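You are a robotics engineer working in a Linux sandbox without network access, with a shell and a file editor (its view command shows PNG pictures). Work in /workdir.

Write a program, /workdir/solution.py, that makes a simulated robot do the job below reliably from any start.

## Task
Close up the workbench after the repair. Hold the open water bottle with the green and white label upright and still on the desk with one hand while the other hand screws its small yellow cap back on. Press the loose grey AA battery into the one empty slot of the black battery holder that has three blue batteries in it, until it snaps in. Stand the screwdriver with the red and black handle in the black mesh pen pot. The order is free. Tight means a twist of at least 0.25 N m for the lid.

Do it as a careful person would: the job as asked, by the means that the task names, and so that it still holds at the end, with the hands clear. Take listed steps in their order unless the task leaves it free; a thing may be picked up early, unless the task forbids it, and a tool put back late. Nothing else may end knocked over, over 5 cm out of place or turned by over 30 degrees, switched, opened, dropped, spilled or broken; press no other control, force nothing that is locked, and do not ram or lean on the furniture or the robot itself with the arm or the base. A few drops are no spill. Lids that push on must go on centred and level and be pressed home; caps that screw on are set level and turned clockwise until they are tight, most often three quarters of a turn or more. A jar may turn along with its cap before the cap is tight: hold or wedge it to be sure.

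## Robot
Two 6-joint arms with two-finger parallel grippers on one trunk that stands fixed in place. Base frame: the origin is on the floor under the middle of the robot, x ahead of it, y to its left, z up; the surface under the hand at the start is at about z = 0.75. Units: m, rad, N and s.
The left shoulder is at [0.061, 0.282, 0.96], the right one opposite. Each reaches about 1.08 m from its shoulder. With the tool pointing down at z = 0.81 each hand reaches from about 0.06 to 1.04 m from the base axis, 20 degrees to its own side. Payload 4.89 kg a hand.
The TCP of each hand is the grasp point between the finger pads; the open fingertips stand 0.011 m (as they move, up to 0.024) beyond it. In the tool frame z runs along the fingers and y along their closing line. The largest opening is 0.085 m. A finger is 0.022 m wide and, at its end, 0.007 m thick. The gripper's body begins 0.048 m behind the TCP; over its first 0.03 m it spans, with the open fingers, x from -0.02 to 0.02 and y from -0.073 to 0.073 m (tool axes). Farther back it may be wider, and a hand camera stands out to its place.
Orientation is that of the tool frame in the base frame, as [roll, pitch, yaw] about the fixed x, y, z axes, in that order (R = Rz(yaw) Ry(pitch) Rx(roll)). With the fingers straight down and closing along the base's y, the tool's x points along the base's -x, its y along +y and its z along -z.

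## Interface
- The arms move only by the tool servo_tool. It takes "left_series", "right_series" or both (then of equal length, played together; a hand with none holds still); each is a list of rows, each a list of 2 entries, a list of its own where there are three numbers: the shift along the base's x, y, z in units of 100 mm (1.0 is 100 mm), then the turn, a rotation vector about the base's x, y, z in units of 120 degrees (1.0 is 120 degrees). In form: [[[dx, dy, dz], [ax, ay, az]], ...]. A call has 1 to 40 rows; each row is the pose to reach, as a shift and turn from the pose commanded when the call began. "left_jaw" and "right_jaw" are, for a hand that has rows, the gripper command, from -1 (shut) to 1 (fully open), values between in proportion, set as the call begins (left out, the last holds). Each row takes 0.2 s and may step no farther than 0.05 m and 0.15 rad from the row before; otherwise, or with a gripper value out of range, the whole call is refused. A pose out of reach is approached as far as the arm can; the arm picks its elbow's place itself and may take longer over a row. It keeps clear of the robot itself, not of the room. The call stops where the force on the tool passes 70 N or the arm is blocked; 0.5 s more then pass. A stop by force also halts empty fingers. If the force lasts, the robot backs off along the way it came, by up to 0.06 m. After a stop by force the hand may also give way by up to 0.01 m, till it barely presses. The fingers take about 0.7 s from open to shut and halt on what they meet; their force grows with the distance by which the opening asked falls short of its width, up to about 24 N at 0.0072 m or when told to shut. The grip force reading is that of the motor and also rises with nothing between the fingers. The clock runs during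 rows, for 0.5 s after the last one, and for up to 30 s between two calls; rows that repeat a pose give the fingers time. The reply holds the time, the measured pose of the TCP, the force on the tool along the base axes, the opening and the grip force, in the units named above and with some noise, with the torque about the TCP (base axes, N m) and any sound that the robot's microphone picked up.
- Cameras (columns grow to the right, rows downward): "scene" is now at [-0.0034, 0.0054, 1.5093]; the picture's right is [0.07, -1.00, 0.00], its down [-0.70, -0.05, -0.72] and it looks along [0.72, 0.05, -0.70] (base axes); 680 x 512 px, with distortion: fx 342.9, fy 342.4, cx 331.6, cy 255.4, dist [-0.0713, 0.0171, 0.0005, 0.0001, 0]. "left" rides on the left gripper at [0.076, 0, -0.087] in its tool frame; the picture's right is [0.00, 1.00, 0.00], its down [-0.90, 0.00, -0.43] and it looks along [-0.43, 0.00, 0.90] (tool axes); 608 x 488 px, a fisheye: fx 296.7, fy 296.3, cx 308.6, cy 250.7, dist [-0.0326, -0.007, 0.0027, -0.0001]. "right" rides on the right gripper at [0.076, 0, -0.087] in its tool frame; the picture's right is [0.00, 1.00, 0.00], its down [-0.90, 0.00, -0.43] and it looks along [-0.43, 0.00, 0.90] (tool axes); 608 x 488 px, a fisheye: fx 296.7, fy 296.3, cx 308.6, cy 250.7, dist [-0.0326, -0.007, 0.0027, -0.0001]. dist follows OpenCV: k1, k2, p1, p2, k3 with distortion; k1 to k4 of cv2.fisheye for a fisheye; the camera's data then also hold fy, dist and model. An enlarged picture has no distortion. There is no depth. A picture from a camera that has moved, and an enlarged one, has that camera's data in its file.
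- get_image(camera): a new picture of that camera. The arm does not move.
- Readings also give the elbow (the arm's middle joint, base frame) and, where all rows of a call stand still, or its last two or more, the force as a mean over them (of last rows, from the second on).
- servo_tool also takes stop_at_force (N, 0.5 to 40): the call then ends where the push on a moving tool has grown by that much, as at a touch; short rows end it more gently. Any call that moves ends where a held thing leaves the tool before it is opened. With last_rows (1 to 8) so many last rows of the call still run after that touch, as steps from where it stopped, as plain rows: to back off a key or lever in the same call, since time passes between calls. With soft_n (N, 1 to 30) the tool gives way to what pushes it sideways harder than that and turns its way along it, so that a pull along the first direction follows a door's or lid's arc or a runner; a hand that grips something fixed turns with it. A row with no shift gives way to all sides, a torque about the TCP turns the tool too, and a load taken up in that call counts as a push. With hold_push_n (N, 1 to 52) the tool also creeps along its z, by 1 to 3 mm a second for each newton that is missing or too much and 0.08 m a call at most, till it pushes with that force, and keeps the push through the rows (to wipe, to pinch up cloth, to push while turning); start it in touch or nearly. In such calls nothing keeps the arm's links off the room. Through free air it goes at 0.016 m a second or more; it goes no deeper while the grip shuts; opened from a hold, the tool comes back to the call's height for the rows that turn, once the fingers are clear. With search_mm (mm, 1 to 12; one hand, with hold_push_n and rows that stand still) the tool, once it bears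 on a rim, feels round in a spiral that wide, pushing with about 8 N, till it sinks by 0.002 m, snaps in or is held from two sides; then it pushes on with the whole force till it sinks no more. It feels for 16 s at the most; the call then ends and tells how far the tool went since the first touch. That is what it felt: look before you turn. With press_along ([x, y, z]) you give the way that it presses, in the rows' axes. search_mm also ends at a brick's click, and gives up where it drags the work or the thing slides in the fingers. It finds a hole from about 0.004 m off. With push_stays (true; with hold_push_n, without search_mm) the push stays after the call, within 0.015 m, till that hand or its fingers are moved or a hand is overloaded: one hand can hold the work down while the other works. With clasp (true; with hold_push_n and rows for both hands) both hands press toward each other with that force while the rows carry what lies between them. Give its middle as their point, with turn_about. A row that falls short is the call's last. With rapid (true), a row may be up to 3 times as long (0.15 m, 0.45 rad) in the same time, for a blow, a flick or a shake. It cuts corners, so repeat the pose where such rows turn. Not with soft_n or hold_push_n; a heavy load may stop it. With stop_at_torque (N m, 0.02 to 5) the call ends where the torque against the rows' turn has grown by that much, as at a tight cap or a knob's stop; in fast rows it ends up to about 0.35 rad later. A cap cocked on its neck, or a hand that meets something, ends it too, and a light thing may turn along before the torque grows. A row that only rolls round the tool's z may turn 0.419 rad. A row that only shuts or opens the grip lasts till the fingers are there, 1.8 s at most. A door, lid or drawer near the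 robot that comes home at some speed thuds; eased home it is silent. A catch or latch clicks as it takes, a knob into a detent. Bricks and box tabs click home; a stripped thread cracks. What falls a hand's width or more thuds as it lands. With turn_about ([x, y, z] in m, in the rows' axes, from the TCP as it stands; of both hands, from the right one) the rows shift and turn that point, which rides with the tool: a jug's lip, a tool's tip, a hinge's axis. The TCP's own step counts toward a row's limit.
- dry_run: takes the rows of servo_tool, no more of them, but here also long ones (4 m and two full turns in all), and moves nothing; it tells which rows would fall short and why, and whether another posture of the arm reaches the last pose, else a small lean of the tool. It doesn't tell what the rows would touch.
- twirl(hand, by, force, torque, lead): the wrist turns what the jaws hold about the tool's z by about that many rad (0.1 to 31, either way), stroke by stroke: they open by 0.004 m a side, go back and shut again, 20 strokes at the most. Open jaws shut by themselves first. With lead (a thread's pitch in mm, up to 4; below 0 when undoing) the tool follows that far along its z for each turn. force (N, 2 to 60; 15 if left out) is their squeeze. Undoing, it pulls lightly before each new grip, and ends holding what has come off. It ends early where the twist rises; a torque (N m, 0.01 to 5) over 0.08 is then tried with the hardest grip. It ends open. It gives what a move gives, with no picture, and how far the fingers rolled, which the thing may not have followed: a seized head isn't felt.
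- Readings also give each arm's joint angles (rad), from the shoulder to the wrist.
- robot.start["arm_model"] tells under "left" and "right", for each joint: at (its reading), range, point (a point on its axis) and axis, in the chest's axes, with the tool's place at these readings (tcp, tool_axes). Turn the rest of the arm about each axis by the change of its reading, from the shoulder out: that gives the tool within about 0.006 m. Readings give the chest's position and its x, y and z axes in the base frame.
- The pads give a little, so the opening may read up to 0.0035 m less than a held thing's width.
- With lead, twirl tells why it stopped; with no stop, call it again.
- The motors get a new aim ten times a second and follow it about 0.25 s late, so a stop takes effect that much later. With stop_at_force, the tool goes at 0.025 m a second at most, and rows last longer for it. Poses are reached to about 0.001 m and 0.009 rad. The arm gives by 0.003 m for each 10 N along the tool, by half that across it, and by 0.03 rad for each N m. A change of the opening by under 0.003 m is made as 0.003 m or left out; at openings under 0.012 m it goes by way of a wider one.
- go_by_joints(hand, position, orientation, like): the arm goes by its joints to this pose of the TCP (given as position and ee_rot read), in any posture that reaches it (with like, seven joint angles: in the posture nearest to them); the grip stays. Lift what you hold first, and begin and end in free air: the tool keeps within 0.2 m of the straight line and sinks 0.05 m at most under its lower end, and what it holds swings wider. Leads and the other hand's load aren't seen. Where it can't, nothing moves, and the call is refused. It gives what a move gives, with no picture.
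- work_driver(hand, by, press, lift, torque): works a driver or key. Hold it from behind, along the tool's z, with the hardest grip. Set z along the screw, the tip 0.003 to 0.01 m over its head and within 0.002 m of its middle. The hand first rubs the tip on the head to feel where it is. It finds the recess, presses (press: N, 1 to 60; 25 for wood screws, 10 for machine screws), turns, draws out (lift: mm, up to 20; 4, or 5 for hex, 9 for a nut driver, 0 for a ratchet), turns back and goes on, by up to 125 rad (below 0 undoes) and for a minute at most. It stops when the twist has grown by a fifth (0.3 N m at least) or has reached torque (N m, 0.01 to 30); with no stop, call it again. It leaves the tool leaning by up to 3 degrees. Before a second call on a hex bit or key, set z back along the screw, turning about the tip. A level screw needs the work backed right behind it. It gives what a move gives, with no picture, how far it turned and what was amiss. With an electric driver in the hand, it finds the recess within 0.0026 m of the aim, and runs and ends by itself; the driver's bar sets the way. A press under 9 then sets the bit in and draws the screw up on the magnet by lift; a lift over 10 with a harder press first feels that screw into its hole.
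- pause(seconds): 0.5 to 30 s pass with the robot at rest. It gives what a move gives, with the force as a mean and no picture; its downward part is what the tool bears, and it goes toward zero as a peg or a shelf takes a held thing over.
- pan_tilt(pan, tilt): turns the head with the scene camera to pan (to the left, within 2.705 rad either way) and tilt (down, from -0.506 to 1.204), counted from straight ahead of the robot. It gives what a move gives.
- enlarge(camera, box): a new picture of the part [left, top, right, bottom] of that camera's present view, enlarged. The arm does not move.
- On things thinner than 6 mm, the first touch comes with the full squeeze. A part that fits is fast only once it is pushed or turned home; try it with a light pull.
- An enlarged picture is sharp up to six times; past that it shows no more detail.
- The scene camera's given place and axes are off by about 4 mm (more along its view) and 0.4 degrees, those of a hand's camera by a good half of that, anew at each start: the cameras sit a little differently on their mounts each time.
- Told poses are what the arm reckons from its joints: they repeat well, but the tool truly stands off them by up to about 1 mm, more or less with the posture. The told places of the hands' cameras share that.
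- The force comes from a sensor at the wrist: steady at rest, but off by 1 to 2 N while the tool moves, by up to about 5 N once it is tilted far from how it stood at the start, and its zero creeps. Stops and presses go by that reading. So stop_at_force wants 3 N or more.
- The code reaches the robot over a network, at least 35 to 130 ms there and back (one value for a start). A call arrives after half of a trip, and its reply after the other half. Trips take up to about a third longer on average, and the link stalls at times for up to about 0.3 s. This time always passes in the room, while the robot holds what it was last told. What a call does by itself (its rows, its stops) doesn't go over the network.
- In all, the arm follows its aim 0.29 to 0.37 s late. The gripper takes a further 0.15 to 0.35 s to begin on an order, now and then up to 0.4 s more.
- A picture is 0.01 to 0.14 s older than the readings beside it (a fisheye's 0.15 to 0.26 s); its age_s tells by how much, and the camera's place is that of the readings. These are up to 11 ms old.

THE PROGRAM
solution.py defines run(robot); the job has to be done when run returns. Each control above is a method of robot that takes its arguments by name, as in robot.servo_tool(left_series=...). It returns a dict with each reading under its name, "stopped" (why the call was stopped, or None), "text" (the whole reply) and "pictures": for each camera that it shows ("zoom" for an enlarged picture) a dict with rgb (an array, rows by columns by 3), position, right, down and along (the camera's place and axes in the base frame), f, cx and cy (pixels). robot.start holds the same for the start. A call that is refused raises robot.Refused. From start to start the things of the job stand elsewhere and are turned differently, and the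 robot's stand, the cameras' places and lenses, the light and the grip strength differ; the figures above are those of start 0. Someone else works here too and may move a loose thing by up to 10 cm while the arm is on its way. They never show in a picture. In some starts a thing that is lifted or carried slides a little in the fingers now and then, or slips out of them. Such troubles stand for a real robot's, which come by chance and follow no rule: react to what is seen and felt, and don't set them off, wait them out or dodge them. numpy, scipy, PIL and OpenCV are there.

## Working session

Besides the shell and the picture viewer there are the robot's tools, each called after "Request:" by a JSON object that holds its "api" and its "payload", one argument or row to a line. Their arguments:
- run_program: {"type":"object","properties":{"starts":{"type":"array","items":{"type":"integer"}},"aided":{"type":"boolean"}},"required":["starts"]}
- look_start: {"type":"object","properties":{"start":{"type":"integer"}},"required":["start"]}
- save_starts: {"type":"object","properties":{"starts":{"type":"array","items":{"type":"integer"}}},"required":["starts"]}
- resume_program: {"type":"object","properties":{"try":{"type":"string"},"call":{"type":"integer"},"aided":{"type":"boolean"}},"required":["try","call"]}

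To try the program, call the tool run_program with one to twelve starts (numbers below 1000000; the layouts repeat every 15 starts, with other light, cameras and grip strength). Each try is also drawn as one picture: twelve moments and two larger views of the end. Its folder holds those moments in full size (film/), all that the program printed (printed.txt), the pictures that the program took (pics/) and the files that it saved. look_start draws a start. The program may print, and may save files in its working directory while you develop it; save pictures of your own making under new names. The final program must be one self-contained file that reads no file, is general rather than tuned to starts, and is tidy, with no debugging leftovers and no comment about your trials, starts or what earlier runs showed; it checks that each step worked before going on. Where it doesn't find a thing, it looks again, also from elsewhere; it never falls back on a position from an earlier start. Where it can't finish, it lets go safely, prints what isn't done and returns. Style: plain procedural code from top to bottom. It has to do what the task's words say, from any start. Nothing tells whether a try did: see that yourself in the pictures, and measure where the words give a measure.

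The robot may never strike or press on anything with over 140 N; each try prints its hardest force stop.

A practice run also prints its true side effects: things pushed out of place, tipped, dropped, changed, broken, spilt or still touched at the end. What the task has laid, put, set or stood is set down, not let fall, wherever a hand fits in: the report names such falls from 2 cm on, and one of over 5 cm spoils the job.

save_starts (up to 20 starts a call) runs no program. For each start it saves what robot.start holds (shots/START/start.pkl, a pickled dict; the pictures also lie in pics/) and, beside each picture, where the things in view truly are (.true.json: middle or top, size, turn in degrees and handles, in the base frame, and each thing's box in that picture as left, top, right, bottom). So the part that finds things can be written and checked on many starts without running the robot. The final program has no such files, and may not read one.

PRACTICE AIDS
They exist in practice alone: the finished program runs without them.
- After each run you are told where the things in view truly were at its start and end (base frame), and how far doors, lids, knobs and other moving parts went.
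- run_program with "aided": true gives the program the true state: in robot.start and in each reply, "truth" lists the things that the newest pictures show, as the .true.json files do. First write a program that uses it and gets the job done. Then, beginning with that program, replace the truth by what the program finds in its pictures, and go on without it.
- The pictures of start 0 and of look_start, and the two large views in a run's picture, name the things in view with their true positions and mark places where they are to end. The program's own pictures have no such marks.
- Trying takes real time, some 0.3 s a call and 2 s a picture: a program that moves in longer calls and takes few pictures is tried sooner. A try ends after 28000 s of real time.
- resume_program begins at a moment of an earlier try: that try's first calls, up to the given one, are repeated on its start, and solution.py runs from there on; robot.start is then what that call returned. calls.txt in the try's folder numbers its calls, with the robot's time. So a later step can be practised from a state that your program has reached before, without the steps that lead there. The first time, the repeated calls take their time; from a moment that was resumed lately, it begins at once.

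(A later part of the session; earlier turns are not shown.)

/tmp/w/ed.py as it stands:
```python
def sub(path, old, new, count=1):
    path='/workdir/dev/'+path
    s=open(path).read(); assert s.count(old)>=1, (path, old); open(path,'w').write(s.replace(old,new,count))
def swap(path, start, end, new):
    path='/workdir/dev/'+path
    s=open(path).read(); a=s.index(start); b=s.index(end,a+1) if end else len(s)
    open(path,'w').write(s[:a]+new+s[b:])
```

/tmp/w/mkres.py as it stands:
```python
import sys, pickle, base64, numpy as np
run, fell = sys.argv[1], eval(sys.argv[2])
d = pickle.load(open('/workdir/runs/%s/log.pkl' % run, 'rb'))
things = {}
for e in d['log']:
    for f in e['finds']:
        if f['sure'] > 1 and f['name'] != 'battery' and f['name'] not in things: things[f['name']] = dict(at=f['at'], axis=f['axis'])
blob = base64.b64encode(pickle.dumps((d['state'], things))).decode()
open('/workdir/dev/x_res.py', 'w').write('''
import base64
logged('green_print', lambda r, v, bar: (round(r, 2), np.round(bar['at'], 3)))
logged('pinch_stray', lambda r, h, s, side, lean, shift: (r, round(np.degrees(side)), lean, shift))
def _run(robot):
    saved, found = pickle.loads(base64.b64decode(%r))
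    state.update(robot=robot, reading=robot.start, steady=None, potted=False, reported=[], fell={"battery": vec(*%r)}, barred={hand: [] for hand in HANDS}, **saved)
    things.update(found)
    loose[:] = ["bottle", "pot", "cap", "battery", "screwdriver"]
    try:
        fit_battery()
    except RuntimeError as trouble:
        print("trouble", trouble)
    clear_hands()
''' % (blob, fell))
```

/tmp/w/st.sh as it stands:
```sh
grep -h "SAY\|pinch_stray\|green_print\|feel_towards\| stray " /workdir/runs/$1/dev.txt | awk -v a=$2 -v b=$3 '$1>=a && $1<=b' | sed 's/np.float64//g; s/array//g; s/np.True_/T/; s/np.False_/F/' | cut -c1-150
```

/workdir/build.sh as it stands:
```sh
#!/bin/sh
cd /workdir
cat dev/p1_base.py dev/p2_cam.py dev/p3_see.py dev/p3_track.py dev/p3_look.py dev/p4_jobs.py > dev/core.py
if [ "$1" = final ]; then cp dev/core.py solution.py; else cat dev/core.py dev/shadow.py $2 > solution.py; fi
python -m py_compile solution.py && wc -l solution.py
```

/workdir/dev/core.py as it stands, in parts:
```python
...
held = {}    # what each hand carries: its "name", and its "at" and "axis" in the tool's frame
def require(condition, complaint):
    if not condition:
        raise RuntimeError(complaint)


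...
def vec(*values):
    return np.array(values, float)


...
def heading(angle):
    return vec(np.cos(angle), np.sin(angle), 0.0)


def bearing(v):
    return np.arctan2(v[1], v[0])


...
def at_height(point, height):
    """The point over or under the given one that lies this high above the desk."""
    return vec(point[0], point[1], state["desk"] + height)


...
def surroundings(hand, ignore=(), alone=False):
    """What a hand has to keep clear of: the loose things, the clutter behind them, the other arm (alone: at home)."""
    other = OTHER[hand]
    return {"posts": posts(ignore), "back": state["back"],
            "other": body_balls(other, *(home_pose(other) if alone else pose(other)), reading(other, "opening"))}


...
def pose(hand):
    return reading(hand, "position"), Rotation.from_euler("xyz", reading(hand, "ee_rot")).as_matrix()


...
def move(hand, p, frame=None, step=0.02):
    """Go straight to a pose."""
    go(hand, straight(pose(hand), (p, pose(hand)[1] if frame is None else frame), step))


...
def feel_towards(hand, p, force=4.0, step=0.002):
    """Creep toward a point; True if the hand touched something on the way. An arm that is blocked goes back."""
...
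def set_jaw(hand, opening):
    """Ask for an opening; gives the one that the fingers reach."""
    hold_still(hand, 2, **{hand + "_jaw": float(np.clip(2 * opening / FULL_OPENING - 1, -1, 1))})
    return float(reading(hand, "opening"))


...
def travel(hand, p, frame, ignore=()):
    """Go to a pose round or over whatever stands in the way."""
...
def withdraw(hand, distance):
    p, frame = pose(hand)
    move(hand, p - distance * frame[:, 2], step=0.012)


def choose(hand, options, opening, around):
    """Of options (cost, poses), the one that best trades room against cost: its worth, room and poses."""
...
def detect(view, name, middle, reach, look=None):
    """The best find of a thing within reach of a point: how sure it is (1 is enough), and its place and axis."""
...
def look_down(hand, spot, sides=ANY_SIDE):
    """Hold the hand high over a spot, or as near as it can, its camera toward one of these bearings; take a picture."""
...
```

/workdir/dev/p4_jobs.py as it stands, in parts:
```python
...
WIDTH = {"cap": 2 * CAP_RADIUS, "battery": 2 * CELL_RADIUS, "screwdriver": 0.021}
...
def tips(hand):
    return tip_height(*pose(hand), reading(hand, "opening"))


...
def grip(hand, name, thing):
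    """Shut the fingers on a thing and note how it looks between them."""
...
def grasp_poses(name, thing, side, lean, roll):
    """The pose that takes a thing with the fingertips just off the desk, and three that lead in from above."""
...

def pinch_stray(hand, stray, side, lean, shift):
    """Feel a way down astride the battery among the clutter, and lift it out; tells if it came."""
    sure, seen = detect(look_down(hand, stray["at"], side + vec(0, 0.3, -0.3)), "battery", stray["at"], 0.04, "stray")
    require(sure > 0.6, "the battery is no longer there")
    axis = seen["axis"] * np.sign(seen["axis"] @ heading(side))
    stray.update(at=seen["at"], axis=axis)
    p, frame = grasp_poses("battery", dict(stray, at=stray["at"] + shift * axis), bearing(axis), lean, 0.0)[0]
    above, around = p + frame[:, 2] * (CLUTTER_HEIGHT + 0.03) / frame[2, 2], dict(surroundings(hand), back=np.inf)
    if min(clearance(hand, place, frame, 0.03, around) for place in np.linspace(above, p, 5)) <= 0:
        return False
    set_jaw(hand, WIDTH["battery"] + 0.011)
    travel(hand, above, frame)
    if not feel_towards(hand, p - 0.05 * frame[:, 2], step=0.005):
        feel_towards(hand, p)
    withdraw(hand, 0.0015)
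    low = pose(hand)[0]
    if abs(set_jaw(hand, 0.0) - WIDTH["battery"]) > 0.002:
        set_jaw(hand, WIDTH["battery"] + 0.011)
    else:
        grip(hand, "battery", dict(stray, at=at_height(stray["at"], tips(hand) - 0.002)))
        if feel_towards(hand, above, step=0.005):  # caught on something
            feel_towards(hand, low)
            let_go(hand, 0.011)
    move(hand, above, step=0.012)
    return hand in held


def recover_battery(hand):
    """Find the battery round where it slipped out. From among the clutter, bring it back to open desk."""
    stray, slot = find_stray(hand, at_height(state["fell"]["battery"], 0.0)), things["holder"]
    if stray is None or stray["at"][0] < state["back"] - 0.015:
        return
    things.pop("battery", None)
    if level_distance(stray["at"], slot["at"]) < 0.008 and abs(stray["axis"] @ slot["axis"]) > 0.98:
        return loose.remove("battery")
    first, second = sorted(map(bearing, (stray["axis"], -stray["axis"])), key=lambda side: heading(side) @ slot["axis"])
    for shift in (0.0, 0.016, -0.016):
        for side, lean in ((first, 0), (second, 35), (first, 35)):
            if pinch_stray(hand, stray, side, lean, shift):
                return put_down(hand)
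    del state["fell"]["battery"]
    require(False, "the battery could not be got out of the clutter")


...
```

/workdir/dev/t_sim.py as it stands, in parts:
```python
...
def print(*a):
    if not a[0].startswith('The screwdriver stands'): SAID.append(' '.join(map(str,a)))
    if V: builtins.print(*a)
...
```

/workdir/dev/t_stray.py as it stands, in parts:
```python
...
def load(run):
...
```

Request:
{"api": "resume_program", "payload": {
  "try": "036_start24",
  "call": 106,
  "aided": true
}}

```text
start 24: the program ran to its end; ended at 532 s after 121 calls; force stops 0; side effects: none; picture: runs/037_start24/film.png
truly, at the start (base frame, m): water bottle middle [0.268, 0.252, 0.856], turned -155.0 degrees; spare holder's second slot middle [0.722, 0.322, 0.76], turned 122.0 degrees; cross-head screwdriver middle [0.289, -0.17, 0.759], turned 48.0 degrees; pen pot middle [0.34, -0.497, 0.799], turned 169.0 degrees; jumper wire middle [0.515, 0.441, 0.83]; near flywheel middle [0.526, 0.524, 0.9], turned to -0.0 degrees (shut 0.0, open 360.0); jumper wire middle [0.507, 0.457, 0.833]; hot glue stick middle [0.568, 0.261, 0.763], turned -16.0 degrees; far flywheel middle [0.631, 0.524, 0.902], turned to -0.0 degrees (shut 0.0, open 360.0); target box middle [0.583, -0.17, 0.851], turned -90.0 degrees; hot glue stick middle [0.571, 0.273, 0.763], turned -16.0 degrees; hot glue stick middle [0.574, 0.285, 0.763], turned -16.0 degrees; jumper wire middle [0.546, 0.339, 0.762]; opened glue stick pack middle [0.575, 0.299, 0.76], turned -106.0 degrees; adapter cord middle [0.455, 0.184, 0.752]; jumper wire middle [0.502, 0.358, 0.755]
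truly, at the end (base frame, m): water bottle middle [0.268, 0.252, 0.856], turned -155.0 degrees; spare holder's second slot middle [0.722, 0.322, 0.76], turned 122.0 degrees; cross-head screwdriver middle [0.289, -0.17, 0.759], turned 48.0 degrees; pen pot middle [0.34, -0.497, 0.799], turned 169.0 degrees; near flywheel middle [0.526, 0.524, 0.9], turned to -0.1 degrees (shut 0.0, open 360.0); launcher turret middle [0.578, 0.633, 0.974], turned to 0.2 degrees (shut 0.0, open 30.0); far flywheel middle [0.631, 0.525, 0.902], turned to -0.1 degrees (shut 0.0, open 360.0); jumper wire middle [0.507, 0.457, 0.833]; jumper wire middle [0.515, 0.441, 0.83]; jumper wire middle [0.529, 0.498, 0.81]; jumper wire middle [0.492, 0.45, 0.776]; usb plug middle [0.503, 0.441, 0.767], turned -90.0 degrees; jumper wire middle [0.484, 0.451, 0.763]; test button middle [0.516, -0.385, 0.771], slid to -0.0 (shut 0.0, open 0.002); jumper wire middle [0.486, 0.481, 0.758]; rechargeable AA battery middle [0.51, -0.48, 0.761], turned 0.0 degrees
truly, parts that move: near flywheel turns from 0 (shut) to 360 (open) degrees: -0 at the start, -0.1 to -0 on the way, -0.1 at the end; far flywheel turns from 0 (shut) to 360 (open) degrees: -0 at the start, -0.1 to -0 on the way, -0.1 at the end; launcher turret turns from 0 (shut) to 30 (open) degrees: 0 at the start, 0 to 0.2 on the way, 0.2 at the end; test button slides from 0 (shut) to 2 (open) mm: -0 at the start, -0 to -0 on the way, -0 at the end; tape measure lock slides from 0 (shut) to 8 (open) mm: 0 at the start, 0 to 0 on the way, 0 at the end; tape measure hook slides from 0 (shut) to 58 (open) mm: -0 at the start, -0 to -0 on the way, -0 at the end
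518 The battery snapped in and lies level with the others.
```

```bash
cd /workdir; python /tmp/w/mkres.py 036_start26 "(0.87,0.387,0.998)"; ./build.sh dev dev/x_res.py
```

```text
1722 solution.py
```

Request:
{"api": "resume_program", "payload": {
  "try": "036_start26",
  "call": 60,
  "aided": true
}}

```text
start 26: the program ran to its end; ended at 368 s after 82 calls; force stops 0; side effects: launcher was pushed out of place; range sensor was pushed out of place; jumper was pushed out of place; jumper was pushed out of place; jumper was pushed out of place; jumper was pushed out of place; picture: runs/038_start26/film.png
truly, at the start (base frame, m): water bottle middle [0.441, -0.094, 0.856], turned 85.0 degrees; cross-head screwdriver middle [0.433, -0.322, 0.759], turned -45.0 degrees; pen pot middle [0.59, -0.309, 0.799], turned -33.0 degrees; AA battery middle [0.57, 0.23, 0.757], turned -90.0 degrees
truly, at the end (base frame, m): water bottle middle [0.441, -0.094, 0.856], turned 85.0 degrees; spare holder's second slot middle [0.922, 0.372, 0.76], turned 122.0 degrees; cross-head screwdriver middle [0.433, -0.322, 0.759], turned -45.0 degrees; pen pot middle [0.59, -0.309, 0.799], turned -33.0 degrees; jumper wire middle [0.715, 0.612, 0.831]; jumper wire middle [0.721, 0.591, 0.827]
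truly, parts that move: near flywheel turns from 0 (shut) to 360 (open) degrees: -0 at the start, -0.9 to 15.4 on the way, 15.4 at the end; launcher turret turns from 0 (shut) to 30 (open) degrees: 0 at the start, -20 to 1.6 on the way, -20 at the end; test button slides from 0 (shut) to 2 (open) mm: -0 at the start, -0 to -0 on the way, -0 at the end; far flywheel turns from 0 (shut) to 360 (open) degrees: -0 at the start, -0.9 to 16.8 on the way, 16.4 at the end
359 trouble the battery could not be got out of the clutter
```

```bash
cd /workdir; sh /tmp/w/st.sh 037_start24 0 400 | grep -v "reach 0.005"; echo; grep -v "reach 0.005" runs/038_start26/dev.txt | sed 's/np.float64//g; s/array//g' | cut -c1-160 | head -70
```

```text
 252.0 green_print ((0.89), ([0.647, 0.387, 0.761]))
 258.2 find v2 l stray reach 0.040 sure 1.87 err None 0.0
 271.7 feel_towards (False, ([-0.7,  0.3, -0.4]), 'tip', (52.5), 'held', None)
 275.6 feel_towards (True, ([-0.1,  0.4, 22.9]), 'tip', (25.8), 'held', None)
 284.7 pinch_stray (False, -64, 0, 0.0)
 292.6 find v3 l stray reach 0.040 sure 1.93 err None 0.0
 310.2 feel_towards (False, ([-0.1, -0.8, -0.5]), 'tip', (42.8), 'held', None)
 316.1 feel_towards (True, ([ 0.8, -1.2,  2.2]), 'tip', (4.6), 'held', None)
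 334.4 feel_towards (False, ([-0.1,  0.1,  0. ]), 'tip', (242.0), 'held', (240.0))
 335.6 pinch_stray (True, 116, 35, 0.0)
 350.4 feel_towards (True, ([-0.4, -0.5,  6. ]), 'tip', (0.2), 'held', (-1.8))

 176.2 green_print ((0.6), ([0.838, 0.457, 0.761]))
 181.3 green_print ((0.6), ([0.837, 0.454, 0.761]))
 189.9 find v4 l stray reach 0.040 sure 1.16 err None 0.0
 201.7     servo_tool ['stopped in row 6 (left hand): the force on the tool changed by as much as was asked; the c']
 201.7 feel_towards (True, ([ 1. , -0.2, 33. ]), 'tip', (85.9), 'held', None)
 209.5 pinch_stray (False, -67, 0, 0.0)
 217.3 find v5 l stray reach 0.040 sure 0.90 err None 0.0
 217.3 pinch_stray (False, 113, 35, 0.0)
 224.8 find v6 l stray reach 0.040 sure 1.28 err None 0.0
 235.4     servo_tool ['stopped in row 21 (left hand): the force on the tool changed by as much as was asked; the ']
 235.4 feel_towards (True, ([-33.4,  77.3, 121.6]), 'tip', (164.8), 'held', None)
 242.0 pinch_stray (False, -67, 35, 0.0)
 246.1 find v7 l stray reach 0.040 sure 1.15 err None 0.0
 258.9 feel_towards (False, ([-0. ,  0.3,  0. ]), 'tip', (53.0), 'held', None)
 263.0     servo_tool ['stopped in row 18 (left hand): the force on the tool changed by as much as was asked; the ']
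 263.0 feel_towards (True, ([ 0.4,  0.5, 21.9]), 'tip', (24.8), 'held', None)
 271.6 pinch_stray (False, -67, 0, 0.016)
 279.2 find v8 l stray reach 0.040 sure 0.83 err None 0.0
 279.2 pinch_stray (False, 113, 35, 0.016)
 286.8 find v9 l stray reach 0.040 sure 1.20 err None 0.0
 292.7     servo_tool ['the left wrist leant on something, up to 6 N']
 299.2     servo_tool ['stopped in row 28 (left hand): the force on the tool changed by as much as was asked; the ']
 299.2 feel_towards (True, ([-14.9,  59.4,  87.8]), 'tip', (131.0), 'held', None)
 306.7 pinch_stray (False, -67, 35, 0.016)
 311.2 find v10 l stray reach 0.040 sure 1.08 err None 0.0
 320.1     servo_tool ['stopped in row 25 (left hand): the force on the tool changed by as much as was asked; the ']
 320.1 feel_towards (True, ([ 0.3, -0.1, 78.2]), 'tip', (131.1), 'held', None)
 326.9 pinch_stray (False, -67, 0, -0.016)
 334.3 find v11 l stray reach 0.040 sure 0.76 err None 0.0
 334.3 pinch_stray (False, 113, 35, -0.016)
 341.9 find v12 l stray reach 0.040 sure 1.10 err None 0.0
 352.6     servo_tool ['stopped in row 21 (left hand): the force on the tool changed by as much as was asked; the ']
 352.6 feel_towards (True, ([-24.4,  81.1, 121.3]), 'tip', (164.6), 'held', None)
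 359.2 pinch_stray (False, -67, 35, -0.016)
 359.2 SAY trouble the battery could not be got out of the clutter
```

View /workdir/runs/038_start26/film.png

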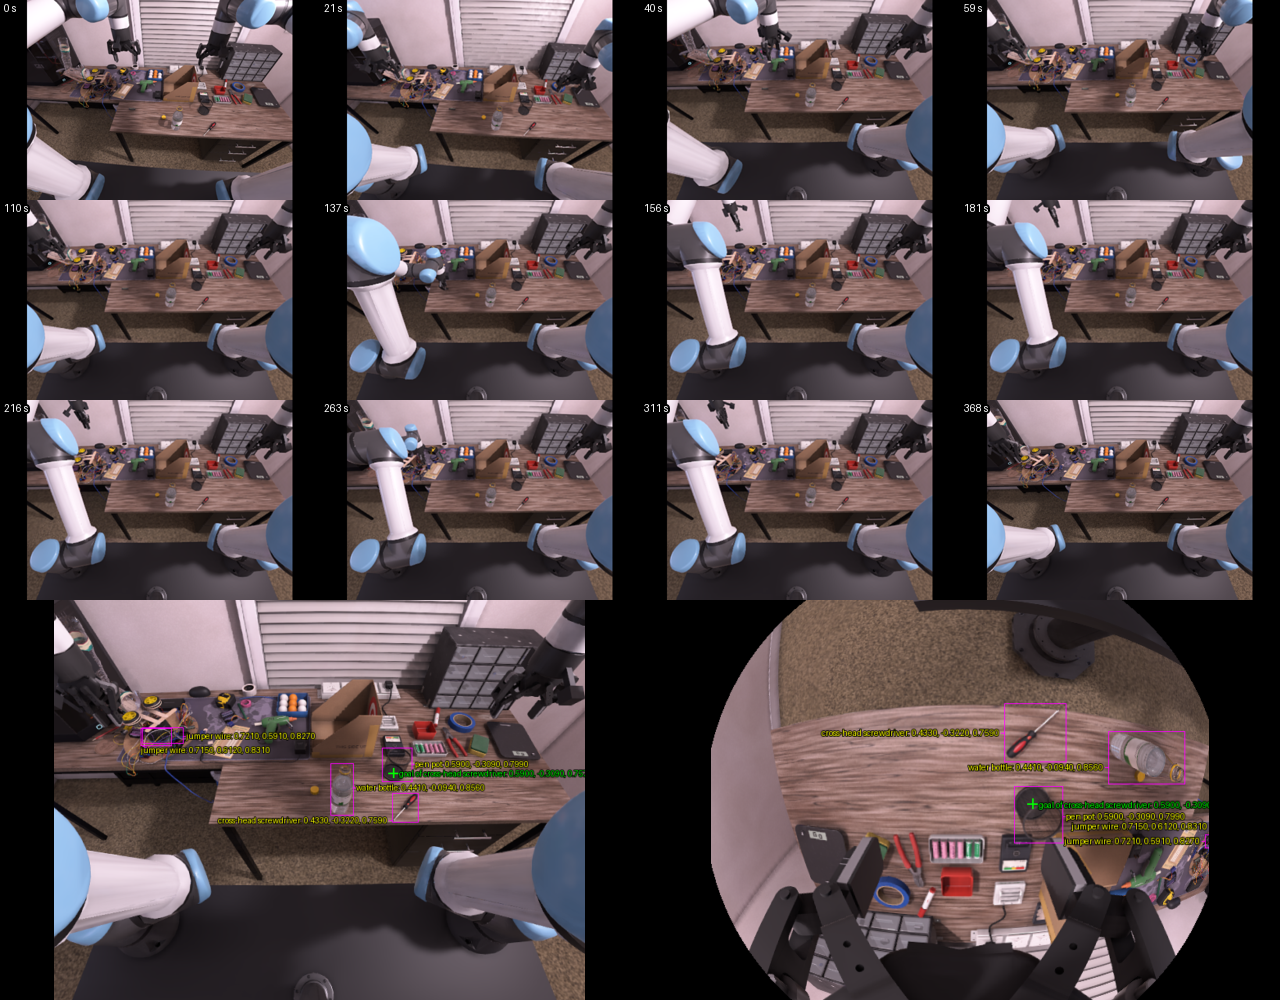

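```bash
cd /workdir; python - <<'EOF'
import pickle
d = pickle.load(open('/workdir/runs/036_start27/log.pkl','rb'))
seen = {}
for e in d['log']:
    for t in e['truth'] or []:
        if t['foot_top_z'][1] > 0.83: seen[t['name']] = (t['centre'], t['size'], t['foot_top_z'])
for k, v in seen.items(): print(k, v)
EOF
python - <<'EOF'
import sys; sys.path.insert(0,'/tmp/w')
from ed import *
swap('p4_jobs.py', 'def pinch_stray(', 'def recover_battery(', '''def pinch_stray(hand, stray, side, lean, shift):
    """Feel a way down astride the battery among the clutter, and lift it out; tells if it came."""
    sure, seen = detect(look_down(hand, stray["at"], side + vec(0, 0.3, -0.3)), "battery", stray["at"], 0.04, "stray")
    require(sure > 0.6, "the battery is no longer there")
    axis = seen["axis"] * np.sign(seen["axis"] @ heading(side))
    stray.update(at=seen["at"], axis=axis)
    poses = grasp_poses("battery", dict(stray, at=stray["at"] + shift * axis), bearing(axis), lean, 0.0)
    if choose(hand, [(0.0, poses)], 0.03, dict(surroundings(hand), back=np.inf))[1] <= 0:
        return False
    (p, frame), (near, _), _, (above, _) = poses
    set_jaw(hand, WIDTH["battery"] + 0.011)
    travel(hand, above, frame)
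    if not feel_towards(hand, near, step=0.005):
        feel_towards(hand, p)
        withdraw(hand, 0.0015)
        low = pose(hand)[0]
        if abs(set_jaw(hand, 0.0) - WIDTH["battery"]) < 0.002:
            grip(hand, "battery", dict(stray, at=at_height(stray["at"], tips(hand) - 0.002)))
            if not feel_towards(hand, near) and not feel_towards(hand, above, step=0.005):
                return True
            feel_towards(hand, low)
            del held[hand]
        set_jaw(hand, WIDTH["battery"] + 0.011)
        move(hand, near, step=0.008)
    move(hand, above, step=0.012)
    return False


''')
sub('p4_jobs.py', '''    first, second = sorted(map(bearing, (stray["axis"], -stray["axis"])), key=lambda side: heading(side) @ slot["axis"])
    for shift in (0.0, 0.016, -0.016):
        for side, lean in ((first, 0), (second, 35), (first, 35)):
''', '''    free = bearing(min(stray["axis"], -stray["axis"], key=slot["axis"].dot))  # the camera's side at the holder
    for shift in (0.0, 0.016, -0.016):
        for side, lean in ((free, 0), (free + np.pi, 35), (free, -20)):
''')
EOF
./build.sh dev dev/x_res.py; awk 'length > 120' dev/core.py
```

```text
1723 solution.pyTraceback (most recent call last):
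  File "<stdin>", line 6, in <module>
KeyError: 'foot_top_z'
```

Request:
{"api": "resume_program", "payload": {
  "try": "036_start26",
  "call": 60,
  "aided": true
}}

```text
start 26: the program ran to its end; ended at 418 s after 114 calls; force stops 0; side effects: none; picture: runs/039_start26/film.png
truly, at the start (base frame, m): water bottle middle [0.441, -0.094, 0.856], turned 85.0 degrees; cross-head screwdriver middle [0.433, -0.322, 0.759], turned -45.0 degrees; pen pot middle [0.59, -0.309, 0.799], turned -33.0 degrees; AA battery middle [0.57, 0.23, 0.757], turned -90.0 degrees
truly, at the end (base frame, m): water bottle middle [0.441, -0.094, 0.856], turned 85.0 degrees; spare holder's second slot middle [0.922, 0.372, 0.76], turned 122.0 degrees; cross-head screwdriver middle [0.433, -0.322, 0.759], turned -45.0 degrees; pen pot middle [0.59, -0.309, 0.799], turned -33.0 degrees; near flywheel middle [0.725, 0.574, 0.9], turned to -0.1 degrees (shut 0.0, open 360.0); jumper wire middle [0.707, 0.507, 0.833]; jumper wire middle [0.714, 0.491, 0.83]; launcher turret middle [0.778, 0.683, 0.974], turned to 0.0 degrees (shut 0.0, open 30.0)
truly, parts that move: near flywheel turns from 0 (shut) to 360 (open) degrees: -0 at the start, -0.1 to -0 on the way, -0.1 at the end; launcher turret turns from 0 (shut) to 30 (open) degrees: 0 at the start, 0 to 0.1 on the way, 0 at the end; far flywheel turns from 0 (shut) to 360 (open) degrees: -0 at the start, -0.1 to -0 on the way, -0.1 at the end; tape measure hook slides from 0 (shut) to 58 (open) mm: -0 at the start, -0 to -0 on the way, -0 at the end
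404 The battery snapped in and lies level with the others.
```

```bash
cd /workdir; sh /tmp/w/st.sh 039_start26 0 300 | grep -v "reach 0.005"; python - <<'EOF'
import pickle
d = pickle.load(open('/workdir/runs/036_start27/log.pkl','rb'))
seen = {}
for e in d['log']:
    for t in e['truth'] or []:
        if t.get('foot_top_z', [0,0])[1] > 0.85 or t['centre'][2] > 0.85: seen[t['name']] = (t['centre'], t.get('size'), t.get('foot_top_z'))
for k, v in seen.items(): print(k, v)
EOF
./build.sh dev dev/x_drop.py
```

```text
 176.2 green_print ((0.61), ([0.838, 0.456, 0.761]))
 181.9 find v2 l stray reach 0.040 sure 1.16 err None 0.0
 193.1 feel_towards (True, ([ 0.6, -0.4, 49. ]), 'tip', (91.8), 'held', None)
 196.6 pinch_stray (False, -70, 0, 0.0)
 204.5 find v3 l stray reach 0.040 sure 0.89 err None 0.0
 218.8 feel_towards (False, ([ 0.4, -0. , -0.1]), 'tip', (35.1), 'held', None)
 223.7 feel_towards (True, ([ 0.9, -2.3,  3.5]), 'tip', (5.9), 'held', None)
 231.9 feel_towards (False, ([0.2, 0.3, 0.6]), 'tip', (35.4), 'held', (33.5))
 241.2 feel_towards (False, ([-0.4,  0.7, -0.3]), 'tip', (233.7), 'held', (231.8))
 241.2 pinch_stray (True, 110, 35, 0.0)
 256.0 feel_towards (True, ([-0. ,  0.1,  6. ]), 'tip', (0.1), 'held', (-1.8))
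 297.2 feel_towards (False, ([ 0.5,  0.6, -0.2]), 'tip', (3.4), 'held', None)
water bottle ([0.615, -0.047, 0.856], [0.064, 0.064, 0.213], [0.75, 0.963])
near flywheel ([0.726, 0.574, 0.9], None, None)
launcher turret ([0.778, 0.683, 0.974], None, None)
target box ([0.783, -0.12, 0.851], [0.24, 0.22, 0.203], [0.75, 0.953])
far flywheel ([0.831, 0.574, 0.902], None, None)
AA battery ([0.848, 0.377, 1.091], [0.05, 0.015, 0.014], [1.081, 1.101])
1771 solution.py
```

Request:
{"api": "run_program", "payload": {
  "starts": [30,31,32,33,34,35],
  "aided": true
}}

```text
start 30: the program ran to its end; ended at 733 s after 372 calls; force stops 0; side effects: stray cell was dropped, not set down; picture: runs/040_start30/film.png
truly, at the start (base frame, m): water bottle middle [0.572, 0.132, 0.856], turned -77.0 degrees; cross-head screwdriver middle [0.52, -0.352, 0.759], turned 107.0 degrees; pen pot middle [0.589, -0.075, 0.799], turned -18.0 degrees; AA battery middle [0.57, 0.23, 0.757], turned -90.0 degrees; lid middle [0.51, -0.01, 0.756], turned -90.0 degrees; target box middle [0.783, -0.12, 0.851], turned -90.0 degrees; jumper wire middle [0.715, 0.491, 0.83]; adapter cord middle [0.655, 0.234, 0.752]; jumper wire middle [0.707, 0.507, 0.833]; near flywheel middle [0.726, 0.574, 0.9], turned to -0.0 degrees (shut 0.0, open 360.0); test button middle [0.716, -0.335, 0.771], slid to -0.0 (shut 0.0, open 0.002); barrel plug middle [0.682, 0.44, 0.758], turned -178.0 degrees; battery tester middle [0.725, -0.335, 0.767], turned -90.0 degrees; jumper wire middle [0.746, 0.389, 0.762]; hot glue stick middle [0.768, 0.311, 0.763], turned -16.0 degrees; hot glue stick middle [0.771, 0.323, 0.763], turned -16.0 degrees
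truly, at the end (base frame, m): water bottle middle [0.572, 0.132, 0.856], turned -77.0 degrees; spare holder's second slot middle [0.921, 0.372, 0.76], turned 122.0 degrees; cross-head screwdriver middle [0.52, -0.352, 0.759], turned 107.0 degrees; pen pot middle [0.589, -0.075, 0.799], turned -18.0 degrees; near flywheel middle [0.726, 0.574, 0.9], turned to -0.0 degrees (shut 0.0, open 360.0); jumper wire middle [0.707, 0.507, 0.833]; jumper wire middle [0.715, 0.491, 0.83]; launcher turret middle [0.778, 0.683, 0.974], turned to 0.0 degrees (shut 0.0, open 30.0)
truly, parts that move: near flywheel turns from 0 (shut) to 360 (open) degrees: -0 at the start, -0 to -0 on the way, -0 at the end; test button slides from 0 (shut) to 2 (open) mm: -0 at the start, -0 to -0 on the way, -0 at the end; launcher turret turns from 0 (shut) to 30 (open) degrees: 0 at the start, 0 to 0 on the way, 0 at the end; tester needle turns from 0 (shut) to 84 (open) degrees: 0 at the start, 0 to 0 on the way, 0 at the end; far flywheel turns from 0 (shut) to 360 (open) degrees: -0 at the start, -0 to -0 on the way, -0 at the end; tape measure lock slides from 0 (shut) to 8 (open) mm: 0 at the start, 0 to 0 on the way, 0 at the end; tape measure hook slides from 0 (shut) to 58 (open) mm: -0 at the start, -0 to -0 on the way, -0 at the end
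180 DROP 0 [0.685 0.318 1.053] view 23
240 RESULT [0.56 0.28 0.76]
366 DROP 1 [0.763 0.304 1.072] view 49
426 RESULT [0.55 0.28 0.76]
560 DROP 2 [0.895 0.397 0.867] view 75
624 RESULT [0.55 0.28 0.76]
720 The battery snapped in and lies level with the others.

start 31: the program ran to its end; ended at 777 s after 329 calls; force stops 0; side effects: stray cell was dropped, not set down; picture: runs/040_start31/film.png
truly, at the start (base frame, m): water bottle middle [0.483, -0.114, 0.856], turned -25.0 degrees; cross-head screwdriver middle [0.39, -0.416, 0.759], turned 85.0 degrees; pen pot middle [0.493, -0.257, 0.799], turned 94.0 degrees; target box middle [0.683, -0.22, 0.851], turned -90.0 degrees; lid middle [0.41, -0.11, 0.756], turned -90.0 degrees; test button middle [0.616, -0.435, 0.771], slid to -0.0 (shut 0.0, open 0.002); battery tester middle [0.625, -0.435, 0.767], turned -90.0 degrees; 9 volt adapter middle [0.622, -0.055, 0.776], turned -90.0 degrees; AA battery middle [0.47, 0.13, 0.757], turned -90.0 degrees
truly, at the end (base frame, m): water bottle middle [0.483, -0.114, 0.856], turned -25.0 degrees; spare holder's second slot middle [0.822, 0.273, 0.76], turned 122.0 degrees; cross-head screwdriver middle [0.39, -0.416, 0.759], turned 85.0 degrees; pen pot middle [0.493, -0.257, 0.799], turned 94.0 degrees; near flywheel middle [0.626, 0.474, 0.9], turned to -0.0 degrees (shut 0.0, open 360.0); launcher turret middle [0.678, 0.583, 0.974], turned to 0.0 degrees (shut 0.0, open 30.0); jumper wire middle [0.607, 0.407, 0.833]; jumper wire middle [0.615, 0.391, 0.83]; far flywheel middle [0.731, 0.474, 0.902], turned to -0.0 degrees (shut 0.0, open 360.0); jumper wire middle [0.629, 0.448, 0.81]; jumper wire middle [0.592, 0.4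, 0.776]; jumper wire middle [0.579, 0.515, 0.766]; jumper wire middle [0.584, 0.401, 0.763]; jumper wire middle [0.523, 0.527, 0.746]; test button middle [0.616, -0.435, 0.771], slid to -0.0 (shut 0.0, open 0.002); jumper wire middle [0.586, 0.431, 0.758]
truly, parts that move: test button slides from 0 (shut) to 2 (open) mm: -0 at the start, -0 to -0 on the way, -0 at the end; near flywheel turns from 0 (shut) to 360 (open) degrees: -0 at the start, -0 to -0 on the way, -0 at the end; launcher turret turns from 0 (shut) to 30 (open) degrees: 0 at the start, 0 to 0 on the way, 0 at the end; far flywheel turns from 0 (shut) to 360 (open) degrees: -0 at the start, -0 to -0 on the way, -0 at the end; tester needle turns from 0 (shut) to 84 (open) degrees: 0 at the start, 0 to 0 on the way, 0 at the end; tape measure lock slides from 0 (shut) to 8 (open) mm: 0 at the start, 0 to 0 on the way, 0 at the end; tape measure hook slides from 0 (shut) to 58 (open) mm: -0 at the start, -0 to -0 on the way, -0 at the end
178 DROP 0 [0.74  0.224 1.084] view 18
241 RESULT [0.45 0.18 0.76]
367 DROP 1 [0.826 0.277 1.109] view 34
433 RESULT [0.45 0.14 0.76]
561 DROP 2 [0.804 0.3   0.832] view 50
628 RESULT [0.45 0.18 0.76]
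763 The battery snapped in and lies level with the others.

start 32: the program ran to its end; ended at 749 s after 333 calls; force stops 0; side effects: stray cell was dropped, not set down; picture: runs/040_start32/film.png
truly, at the start (base frame, m): water bottle middle [0.578, -0.053, 0.856], turned -10.0 degrees; cross-head screwdriver middle [0.487, -0.337, 0.759], turned -113.0 degrees; pen pot middle [0.608, -0.229, 0.799], turned 9.0 degrees; AA battery middle [0.57, 0.23, 0.757], turned -90.0 degrees; adapter cord middle [0.655, 0.234, 0.752]; lid middle [0.51, -0.01, 0.756], turned -90.0 degrees; 9 volt adapter middle [0.722, 0.045, 0.776], turned -90.0 degrees; hot glue stick middle [0.768, 0.311, 0.763], turned -16.0 degrees
truly, at the end (base frame, m): water bottle middle [0.578, -0.053, 0.856], turned -10.0 degrees; spare holder's second slot middle [0.922, 0.372, 0.76], turned 122.0 degrees; cross-head screwdriver middle [0.487, -0.337, 0.759], turned -113.0 degrees; pen pot middle [0.608, -0.229, 0.799], turned 9.0 degrees; near flywheel middle [0.726, 0.574, 0.9], turned to -0.0 degrees (shut 0.0, open 360.0); jumper wire middle [0.707, 0.507, 0.833]; jumper wire middle [0.715, 0.491, 0.83]; launcher turret middle [0.778, 0.683, 0.974], turned to 0.0 degrees (shut 0.0, open 30.0)
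truly, parts that move: near flywheel turns from 0 (shut) to 360 (open) degrees: -0 at the start, -0 to -0 on the way, -0 at the end; launcher turret turns from 0 (shut) to 30 (open) degrees: 0 at the start, 0 to 0 on the way, 0 at the end; test button slides from 0 (shut) to 2 (open) mm: -0 at the start, -0 to -0 on the way, -0 at the end; tester needle turns from 0 (shut) to 84 (open) degrees: 0 at the start, 0 to 0 on the way, 0 at the end; far flywheel turns from 0 (shut) to 360 (open) degrees: -0 at the start, -0 to -0 on the way, -0 at the end; tape measure hook slides from 0 (shut) to 58 (open) mm: -0 at the start, -0 to -0 on the way, -0 at the end
172 DROP 0 [0.82  0.352 1.092] view 18
231 trouble the left hand was stopped: stopped in row 27 (left hand): the held thing left the tool; the commanded pose is now the measured one
231 RESULT not fetched
363 trouble the left hand was stopped: stopped in row 6 (left hand): the held thing left the tool; the commanded pose is now the measured one
377 DROP 1 [0.554 0.278 0.897] view 42
380 RESULT not fetched
529 DROP 2 [0.792 0.324 1.08 ] view 62
590 RESULT [0.55 0.28 0.76]
735 The battery snapped in and lies level with the others.

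start 33: the program ran to its end; ended at 682 s after 278 calls; force stops 0; side effects: stray cell was dropped, not set down; picture: runs/040_start33/film.png
truly, at the start (base frame, m): water bottle middle [0.456, -0.107, 0.856], turned -147.0 degrees; cross-head screwdriver middle [0.304, -0.224, 0.759], turned -113.0 degrees; pen pot middle [0.456, -0.355, 0.799], turned 117.0 degrees; adapter cord middle [0.505, 0.234, 0.752]; target box middle [0.633, -0.12, 0.851], turned -90.0 degrees; 9 volt adapter middle [0.572, 0.045, 0.776], turned -90.0 degrees; test button middle [0.566, -0.335, 0.771], slid to -0.0 (shut 0.0, open 0.002); AA battery middle [0.42, 0.23, 0.757], turned -90.0 degrees; glue gun middle [0.675, 0.145, 0.771], turned -78.0 degrees; hot glue stick middle [0.618, 0.311, 0.763], turned -16.0 degrees; battery tester middle [0.575, -0.335, 0.767], turned -90.0 degrees; hot glue stick middle [0.621, 0.323, 0.763], turned -16.0 degrees; hot glue stick middle [0.624, 0.335, 0.763], turned -16.0 degrees; opened glue stick pack middle [0.625, 0.349, 0.76], turned -106.0 degrees; rechargeable AA battery middle [0.56, -0.43, 0.761], turned 0.0 degrees; jumper wire middle [0.596, 0.389, 0.762]
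truly, at the end (base frame, m): water bottle middle [0.456, -0.107, 0.856], turned -147.0 degrees; spare holder's second slot middle [0.772, 0.372, 0.76], turned 122.0 degrees; cross-head screwdriver middle [0.304, -0.224, 0.759], turned -113.0 degrees; pen pot middle [0.456, -0.355, 0.799], turned 117.0 degrees; near flywheel middle [0.576, 0.574, 0.9], turned to -0.0 degrees (shut 0.0, open 360.0); jumper wire middle [0.557, 0.507, 0.833]; launcher turret middle [0.628, 0.683, 0.974], turned to 0.1 degrees (shut 0.0, open 30.0); jumper wire middle [0.565, 0.491, 0.83]; far flywheel middle [0.681, 0.574, 0.902], turned to -0.0 degrees (shut 0.0, open 360.0); jumper wire middle [0.579, 0.548, 0.81]; jumper wire middle [0.542, 0.5, 0.776]; usb plug middle [0.553, 0.491, 0.767], turned -90.0 degrees; jumper wire middle [0.534, 0.501, 0.763]; barrel plug middle [0.532, 0.44, 0.758], turned -178.0 degrees; AA battery middle [0.56, -0.47, 0.761], turned 0.0 degrees; rechargeable AA battery middle [0.56, -0.45, 0.761], turned 0.0 degrees
truly, parts that move: test button slides from 0 (shut) to 2 (open) mm: -0 at the start, -0 to -0 on the way, -0 at the end; near flywheel turns from 0 (shut) to 360 (open) degrees: -0 at the start, -0 to -0 on the way, -0 at the end; launcher turret turns from 0 (shut) to 30 (open) degrees: 0 at the start, 0 to 0.1 on the way, 0.1 at the end; far flywheel turns from 0 (shut) to 360 (open) degrees: -0 at the start, -0 to -0 on the way, -0 at the end; tape measure hook slides from 0 (shut) to 58 (open) mm: -0 at the start, -0 to -0 on the way, -0 at the end; tape measure lock slides from 0 (shut) to 8 (open) mm: 0 at the start, 0 to 0 on the way, 0 at the end
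169 DROP 0 [0.672 0.33  1.088] view 18
229 RESULT [0.41 0.28 0.76]
298 DROP 1 [0.669 0.365 1.092] view 28
359 RESULT [0.41 0.28 0.76]
477 DROP 2 [0.72  0.38  1.096] view 44
581 RESULT [0.41 0.28 0.76]
668 The battery snapped in and lies level with the others.

start 34: the program ran to its end; ended at 396 s after 158 calls; force stops 0; side effects: none; picture: runs/040_start34/film.png
truly, at the start (base frame, m): water bottle middle [0.3, 0.112, 0.856], turned 91.0 degrees; spare holder's second slot middle [0.772, 0.322, 0.76], turned 122.0 degrees; cross-head screwdriver middle [0.289, -0.295, 0.759], turned 99.0 degrees; pen pot middle [0.396, -0.411, 0.799], turned 100.0 degrees; target box middle [0.633, -0.17, 0.851], turned -90.0 degrees; test button middle [0.566, -0.385, 0.771], slid to -0.0 (shut 0.0, open 0.002); battery tester middle [0.575, -0.385, 0.767], turned -90.0 degrees; near flywheel middle [0.576, 0.524, 0.9], turned to -0.0 degrees (shut 0.0, open 360.0); jumper wire middle [0.565, 0.441, 0.83]; jumper wire middle [0.557, 0.457, 0.833]; adapter cord middle [0.505, 0.184, 0.752]; hot glue stick middle [0.618, 0.261, 0.763], turned -16.0 degrees; hot glue stick middle [0.621, 0.273, 0.763], turned -16.0 degrees; hot glue stick middle [0.624, 0.285, 0.763], turned -16.0 degrees; AA battery middle [0.42, 0.18, 0.757], turned -90.0 degrees; far flywheel middle [0.681, 0.524, 0.902], turned to -0.0 degrees (shut 0.0, open 360.0)
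truly, at the end (base frame, m): water bottle middle [0.3, 0.112, 0.856], turned 91.0 degrees; spare holder's second slot middle [0.772, 0.322, 0.76], turned 122.0 degrees; cross-head screwdriver middle [0.289, -0.295, 0.759], turned 99.0 degrees; pen pot middle [0.396, -0.411, 0.799], turned 100.0 degrees; near flywheel middle [0.576, 0.524, 0.9], turned to -0.0 degrees (shut 0.0, open 360.0); launcher turret middle [0.628, 0.633, 0.974], turned to 0.0 degrees (shut 0.0, open 30.0); jumper wire middle [0.557, 0.457, 0.833]; jumper wire middle [0.565, 0.441, 0.83]; far flywheel middle [0.681, 0.524, 0.902], turned to -0.0 degrees (shut 0.0, open 360.0); jumper wire middle [0.579, 0.498, 0.81]; jumper wire middle [0.542, 0.45, 0.776]; jumper wire middle [0.534, 0.451, 0.763]; usb plug middle [0.553, 0.441, 0.767], turned -90.0 degrees; jumper wire middle [0.536, 0.481, 0.758]; test button middle [0.566, -0.385, 0.771], slid to -0.0 (shut 0.0, open 0.002); jumper wire middle [0.529, 0.565, 0.766]
truly, parts that move: test button slides from 0 (shut) to 2 (open) mm: -0 at the start, -0 to -0 on the way, -0 at the end; near flywheel turns from 0 (shut) to 360 (open) degrees: -0 at the start, -0 to -0 on the way, -0 at the end; far flywheel turns from 0 (shut) to 360 (open) degrees: -0 at the start, -0 to -0 on the way, -0 at the end; launcher turret turns from 0 (shut) to 30 (open) degrees: 0 at the start, 0 to 0 on the way, 0 at the end; tape measure hook slides from 0 (shut) to 58 (open) mm: -0 at the start, -0 to -0 on the way, -0 at the end; tape measure lock slides from 0 (shut) to 8 (open) mm: 0 at the start, 0 to 0 on the way, 0 at the end
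182 DROP 0 [0.762 0.338 0.959] view 23
249 RESULT [0.41 0.21 0.76]
324 DROP 1 [0.759 0.344 0.904] view 38
328 RESULT in slot
367 trouble the battery lay askew in the slot

start 35: the program ran to its end; ended at 231 s after 89 calls; force stops 0; side effects: none; picture: runs/040_start35/film.png
truly, at the start (base frame, m): water bottle middle [0.443, 0.039, 0.856], turned 134.0 degrees; spare holder's second slot middle [0.772, 0.322, 0.76], turned 122.0 degrees; cross-head screwdriver middle [0.268, -0.232, 0.759], turned 82.0 degrees; pen pot middle [0.344, -0.528, 0.799], turned 32.0 degrees; adapter cord middle [0.505, 0.184, 0.752]; hot glue stick middle [0.618, 0.261, 0.763], turned -16.0 degrees; AA battery middle [0.42, 0.18, 0.757], turned -90.0 degrees; hot glue stick middle [0.621, 0.273, 0.763], turned -16.0 degrees; target box middle [0.633, -0.17, 0.851], turned -90.0 degrees; hot glue stick middle [0.624, 0.285, 0.763], turned -16.0 degrees; glue gun middle [0.675, 0.095, 0.771], turned -78.0 degrees; opened glue stick pack middle [0.625, 0.299, 0.76], turned -106.0 degrees; 9 volt adapter middle [0.572, -0.005, 0.776], turned -90.0 degrees; test button middle [0.566, -0.385, 0.771], slid to -0.0 (shut 0.0, open 0.002); jumper wire middle [0.596, 0.339, 0.762]; jumper wire middle [0.565, 0.441, 0.83]
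truly, at the end (base frame, m): water bottle middle [0.443, 0.039, 0.856], turned 134.0 degrees; spare holder's second slot middle [0.772, 0.323, 0.76], turned 122.0 degrees; cross-head screwdriver middle [0.268, -0.232, 0.759], turned 82.0 degrees; pen pot middle [0.344, -0.528, 0.799], turned 32.0 degrees; near flywheel middle [0.576, 0.524, 0.9], turned to -0.0 degrees (shut 0.0, open 360.0); launcher turret middle [0.628, 0.633, 0.974], turned to 0.0 degrees (shut 0.0, open 30.0); jumper wire middle [0.557, 0.457, 0.833]; jumper wire middle [0.565, 0.441, 0.83]; far flywheel middle [0.681, 0.524, 0.902], turned to -0.0 degrees (shut 0.0, open 360.0); jumper wire middle [0.579, 0.498, 0.81]; jumper wire middle [0.542, 0.45, 0.776]; jumper wire middle [0.534, 0.451, 0.763]; usb plug middle [0.553, 0.441, 0.767], turned -90.0 degrees; jumper wire middle [0.536, 0.481, 0.758]; test button middle [0.566, -0.385, 0.771], slid to -0.0 (shut 0.0, open 0.002); rechargeable AA battery middle [0.56, -0.48, 0.761], turned 0.0 degrees
truly, parts that move: test button slides from 0 (shut) to 2 (open) mm: -0 at the start, -0 to -0 on the way, -0 at the end; near flywheel turns from 0 (shut) to 360 (open) degrees: -0 at the start, -0 to -0 on the way, -0 at the end; launcher turret turns from 0 (shut) to 30 (open) degrees: 0 at the start, 0 to 0 on the way, 0 at the end; far flywheel turns from 0 (shut) to 360 (open) degrees: -0 at the start, -0 to -0 on the way, -0 at the end; tape measure hook slides from 0 (shut) to 58 (open) mm: -0 at the start, -0 to -0 on the way, -0 at the end; tape measure lock slides from 0 (shut) to 8 (open) mm: 0 at the start, 0 to 0 on the way, 0 at the end
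183 DROP 0 [0.771 0.321 1.108] view 23
187 RESULT in slot
217 The battery snapped in and lies level with the others.
```

```bash
cd /workdir; ./build.sh final; awk '$1>323' runs/040_start34/dev.txt | grep -v "reach 0.005" | sed 's/np.float64//g; s/array//g' | cut -c1-140 | head -24; python - <<'EOF'
import pickle, glob, numpy as np
for path in sorted(glob.glob('/workdir/runs/02[69]_*/log.pkl')):
    d = pickle.load(open(path,'rb'))
    if 'back' not in d['state']: continue
    back = d['state']['back']; front = min(s[0] for s in d['state']['bare']) - 0.06
    out = []
    for e in d['log']:
        for h, x in e['held'].items():
            p = e['poses'][h][0]
            if x['name'] != 'battery' and (p[0] > back - 0.02 or p[0] < front + 0.03):
                s = '%s %.2f/%.2f' % (x['name'][:3], p[0] - back if p[0] > back - .02 else p[0] - front, p[2] - .75) + (' B' if p[0] > back - .02 else ' F')
                if s not in out: out.append(s)
    print(path[14:-8], round(back - front, 2), out)
EOF
```

```text
1593 solution.py
 323.8 SAY DROP 1 [0.759 0.344 0.904] view 38
 327.5 green_print ((0.8), ([0.769, 0.327, 0.761]))
 327.5 find_stray {'at': ([0.769 , 0.3269, 0.761 ]), 'axis': ([ 0.48785966, -0.87292208,  0.        ])}
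 327.5 SAY RESULT in slot
 352.2     servo_tool ['stopped in row 12 (left hand): the force on the tool changed by as much as was asked; the ']
 352.2 feel_towards (True, ([ 0.6, -0.4, 16.4]), 'tip', (28.3), 'held', None)
 352.2 touch_top 28.3
 364.6 feel_towards (False, ([-0.4, -0.3, -0.3]), 'tip', (19.5), 'held', None)
 367.4 SAY trouble the battery lay askew in the slot
 371.7 plan_rest ('left', 'room 0.030', ([-0.,  0., -1.]), ([-1.,  0.,  0.]))
 385.3     servo_tool ['stopped in row 21 (left hand): the force on the tool changed by as much as was asked; the ']
 385.3 feel_towards (True, ([ 0.2, -0.5, 21.5]), 'tip', (13.6), 'held', (13.7))
 390.7 put_down DONE cpu 41
026_start72 0.29 ['cap 0.01/0.36 B', 'scr 0.01/0.36 B']
026_start80 0.29 []
026_start81 0.29 []
026_start83 0.29 ['cap 0.01/0.36 B', 'scr 0.02/0.05 F']
026_start85 0.29 ['scr -0.00/0.36 B']
026_start86 0.29 ['scr -0.02/0.36 B']
026_start87 0.28 ['cap 0.02/0.36 B', 'scr 0.01/0.36 B']
026_start88 0.31 []
026_start89 0.29 ['scr -0.01/0.36 B']
026_start90 0.29 ['scr -0.02/0.36 B']
026_start91 0.3 ['scr -0.01/0.36 B']
026_start92 0.29 ['scr 0.00/0.36 B']
029_start120 0.29 ['scr -0.02/0.36 B']
029_start121 0.29 ['scr -0.01/0.36 B']
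029_start122 0.3 ['scr -0.00/0.36 B']
029_start124 0.29 []
029_start126 0.29 []
029_start127 0.29 []
029_start129 0.29 []
029_start130 0.29 ['scr 0.00/0.36 B']
029_start131 0.29 []
029_start132 0.29 ['cap 0.01/0.36 B', 'scr 0.01/0.36 B']
```

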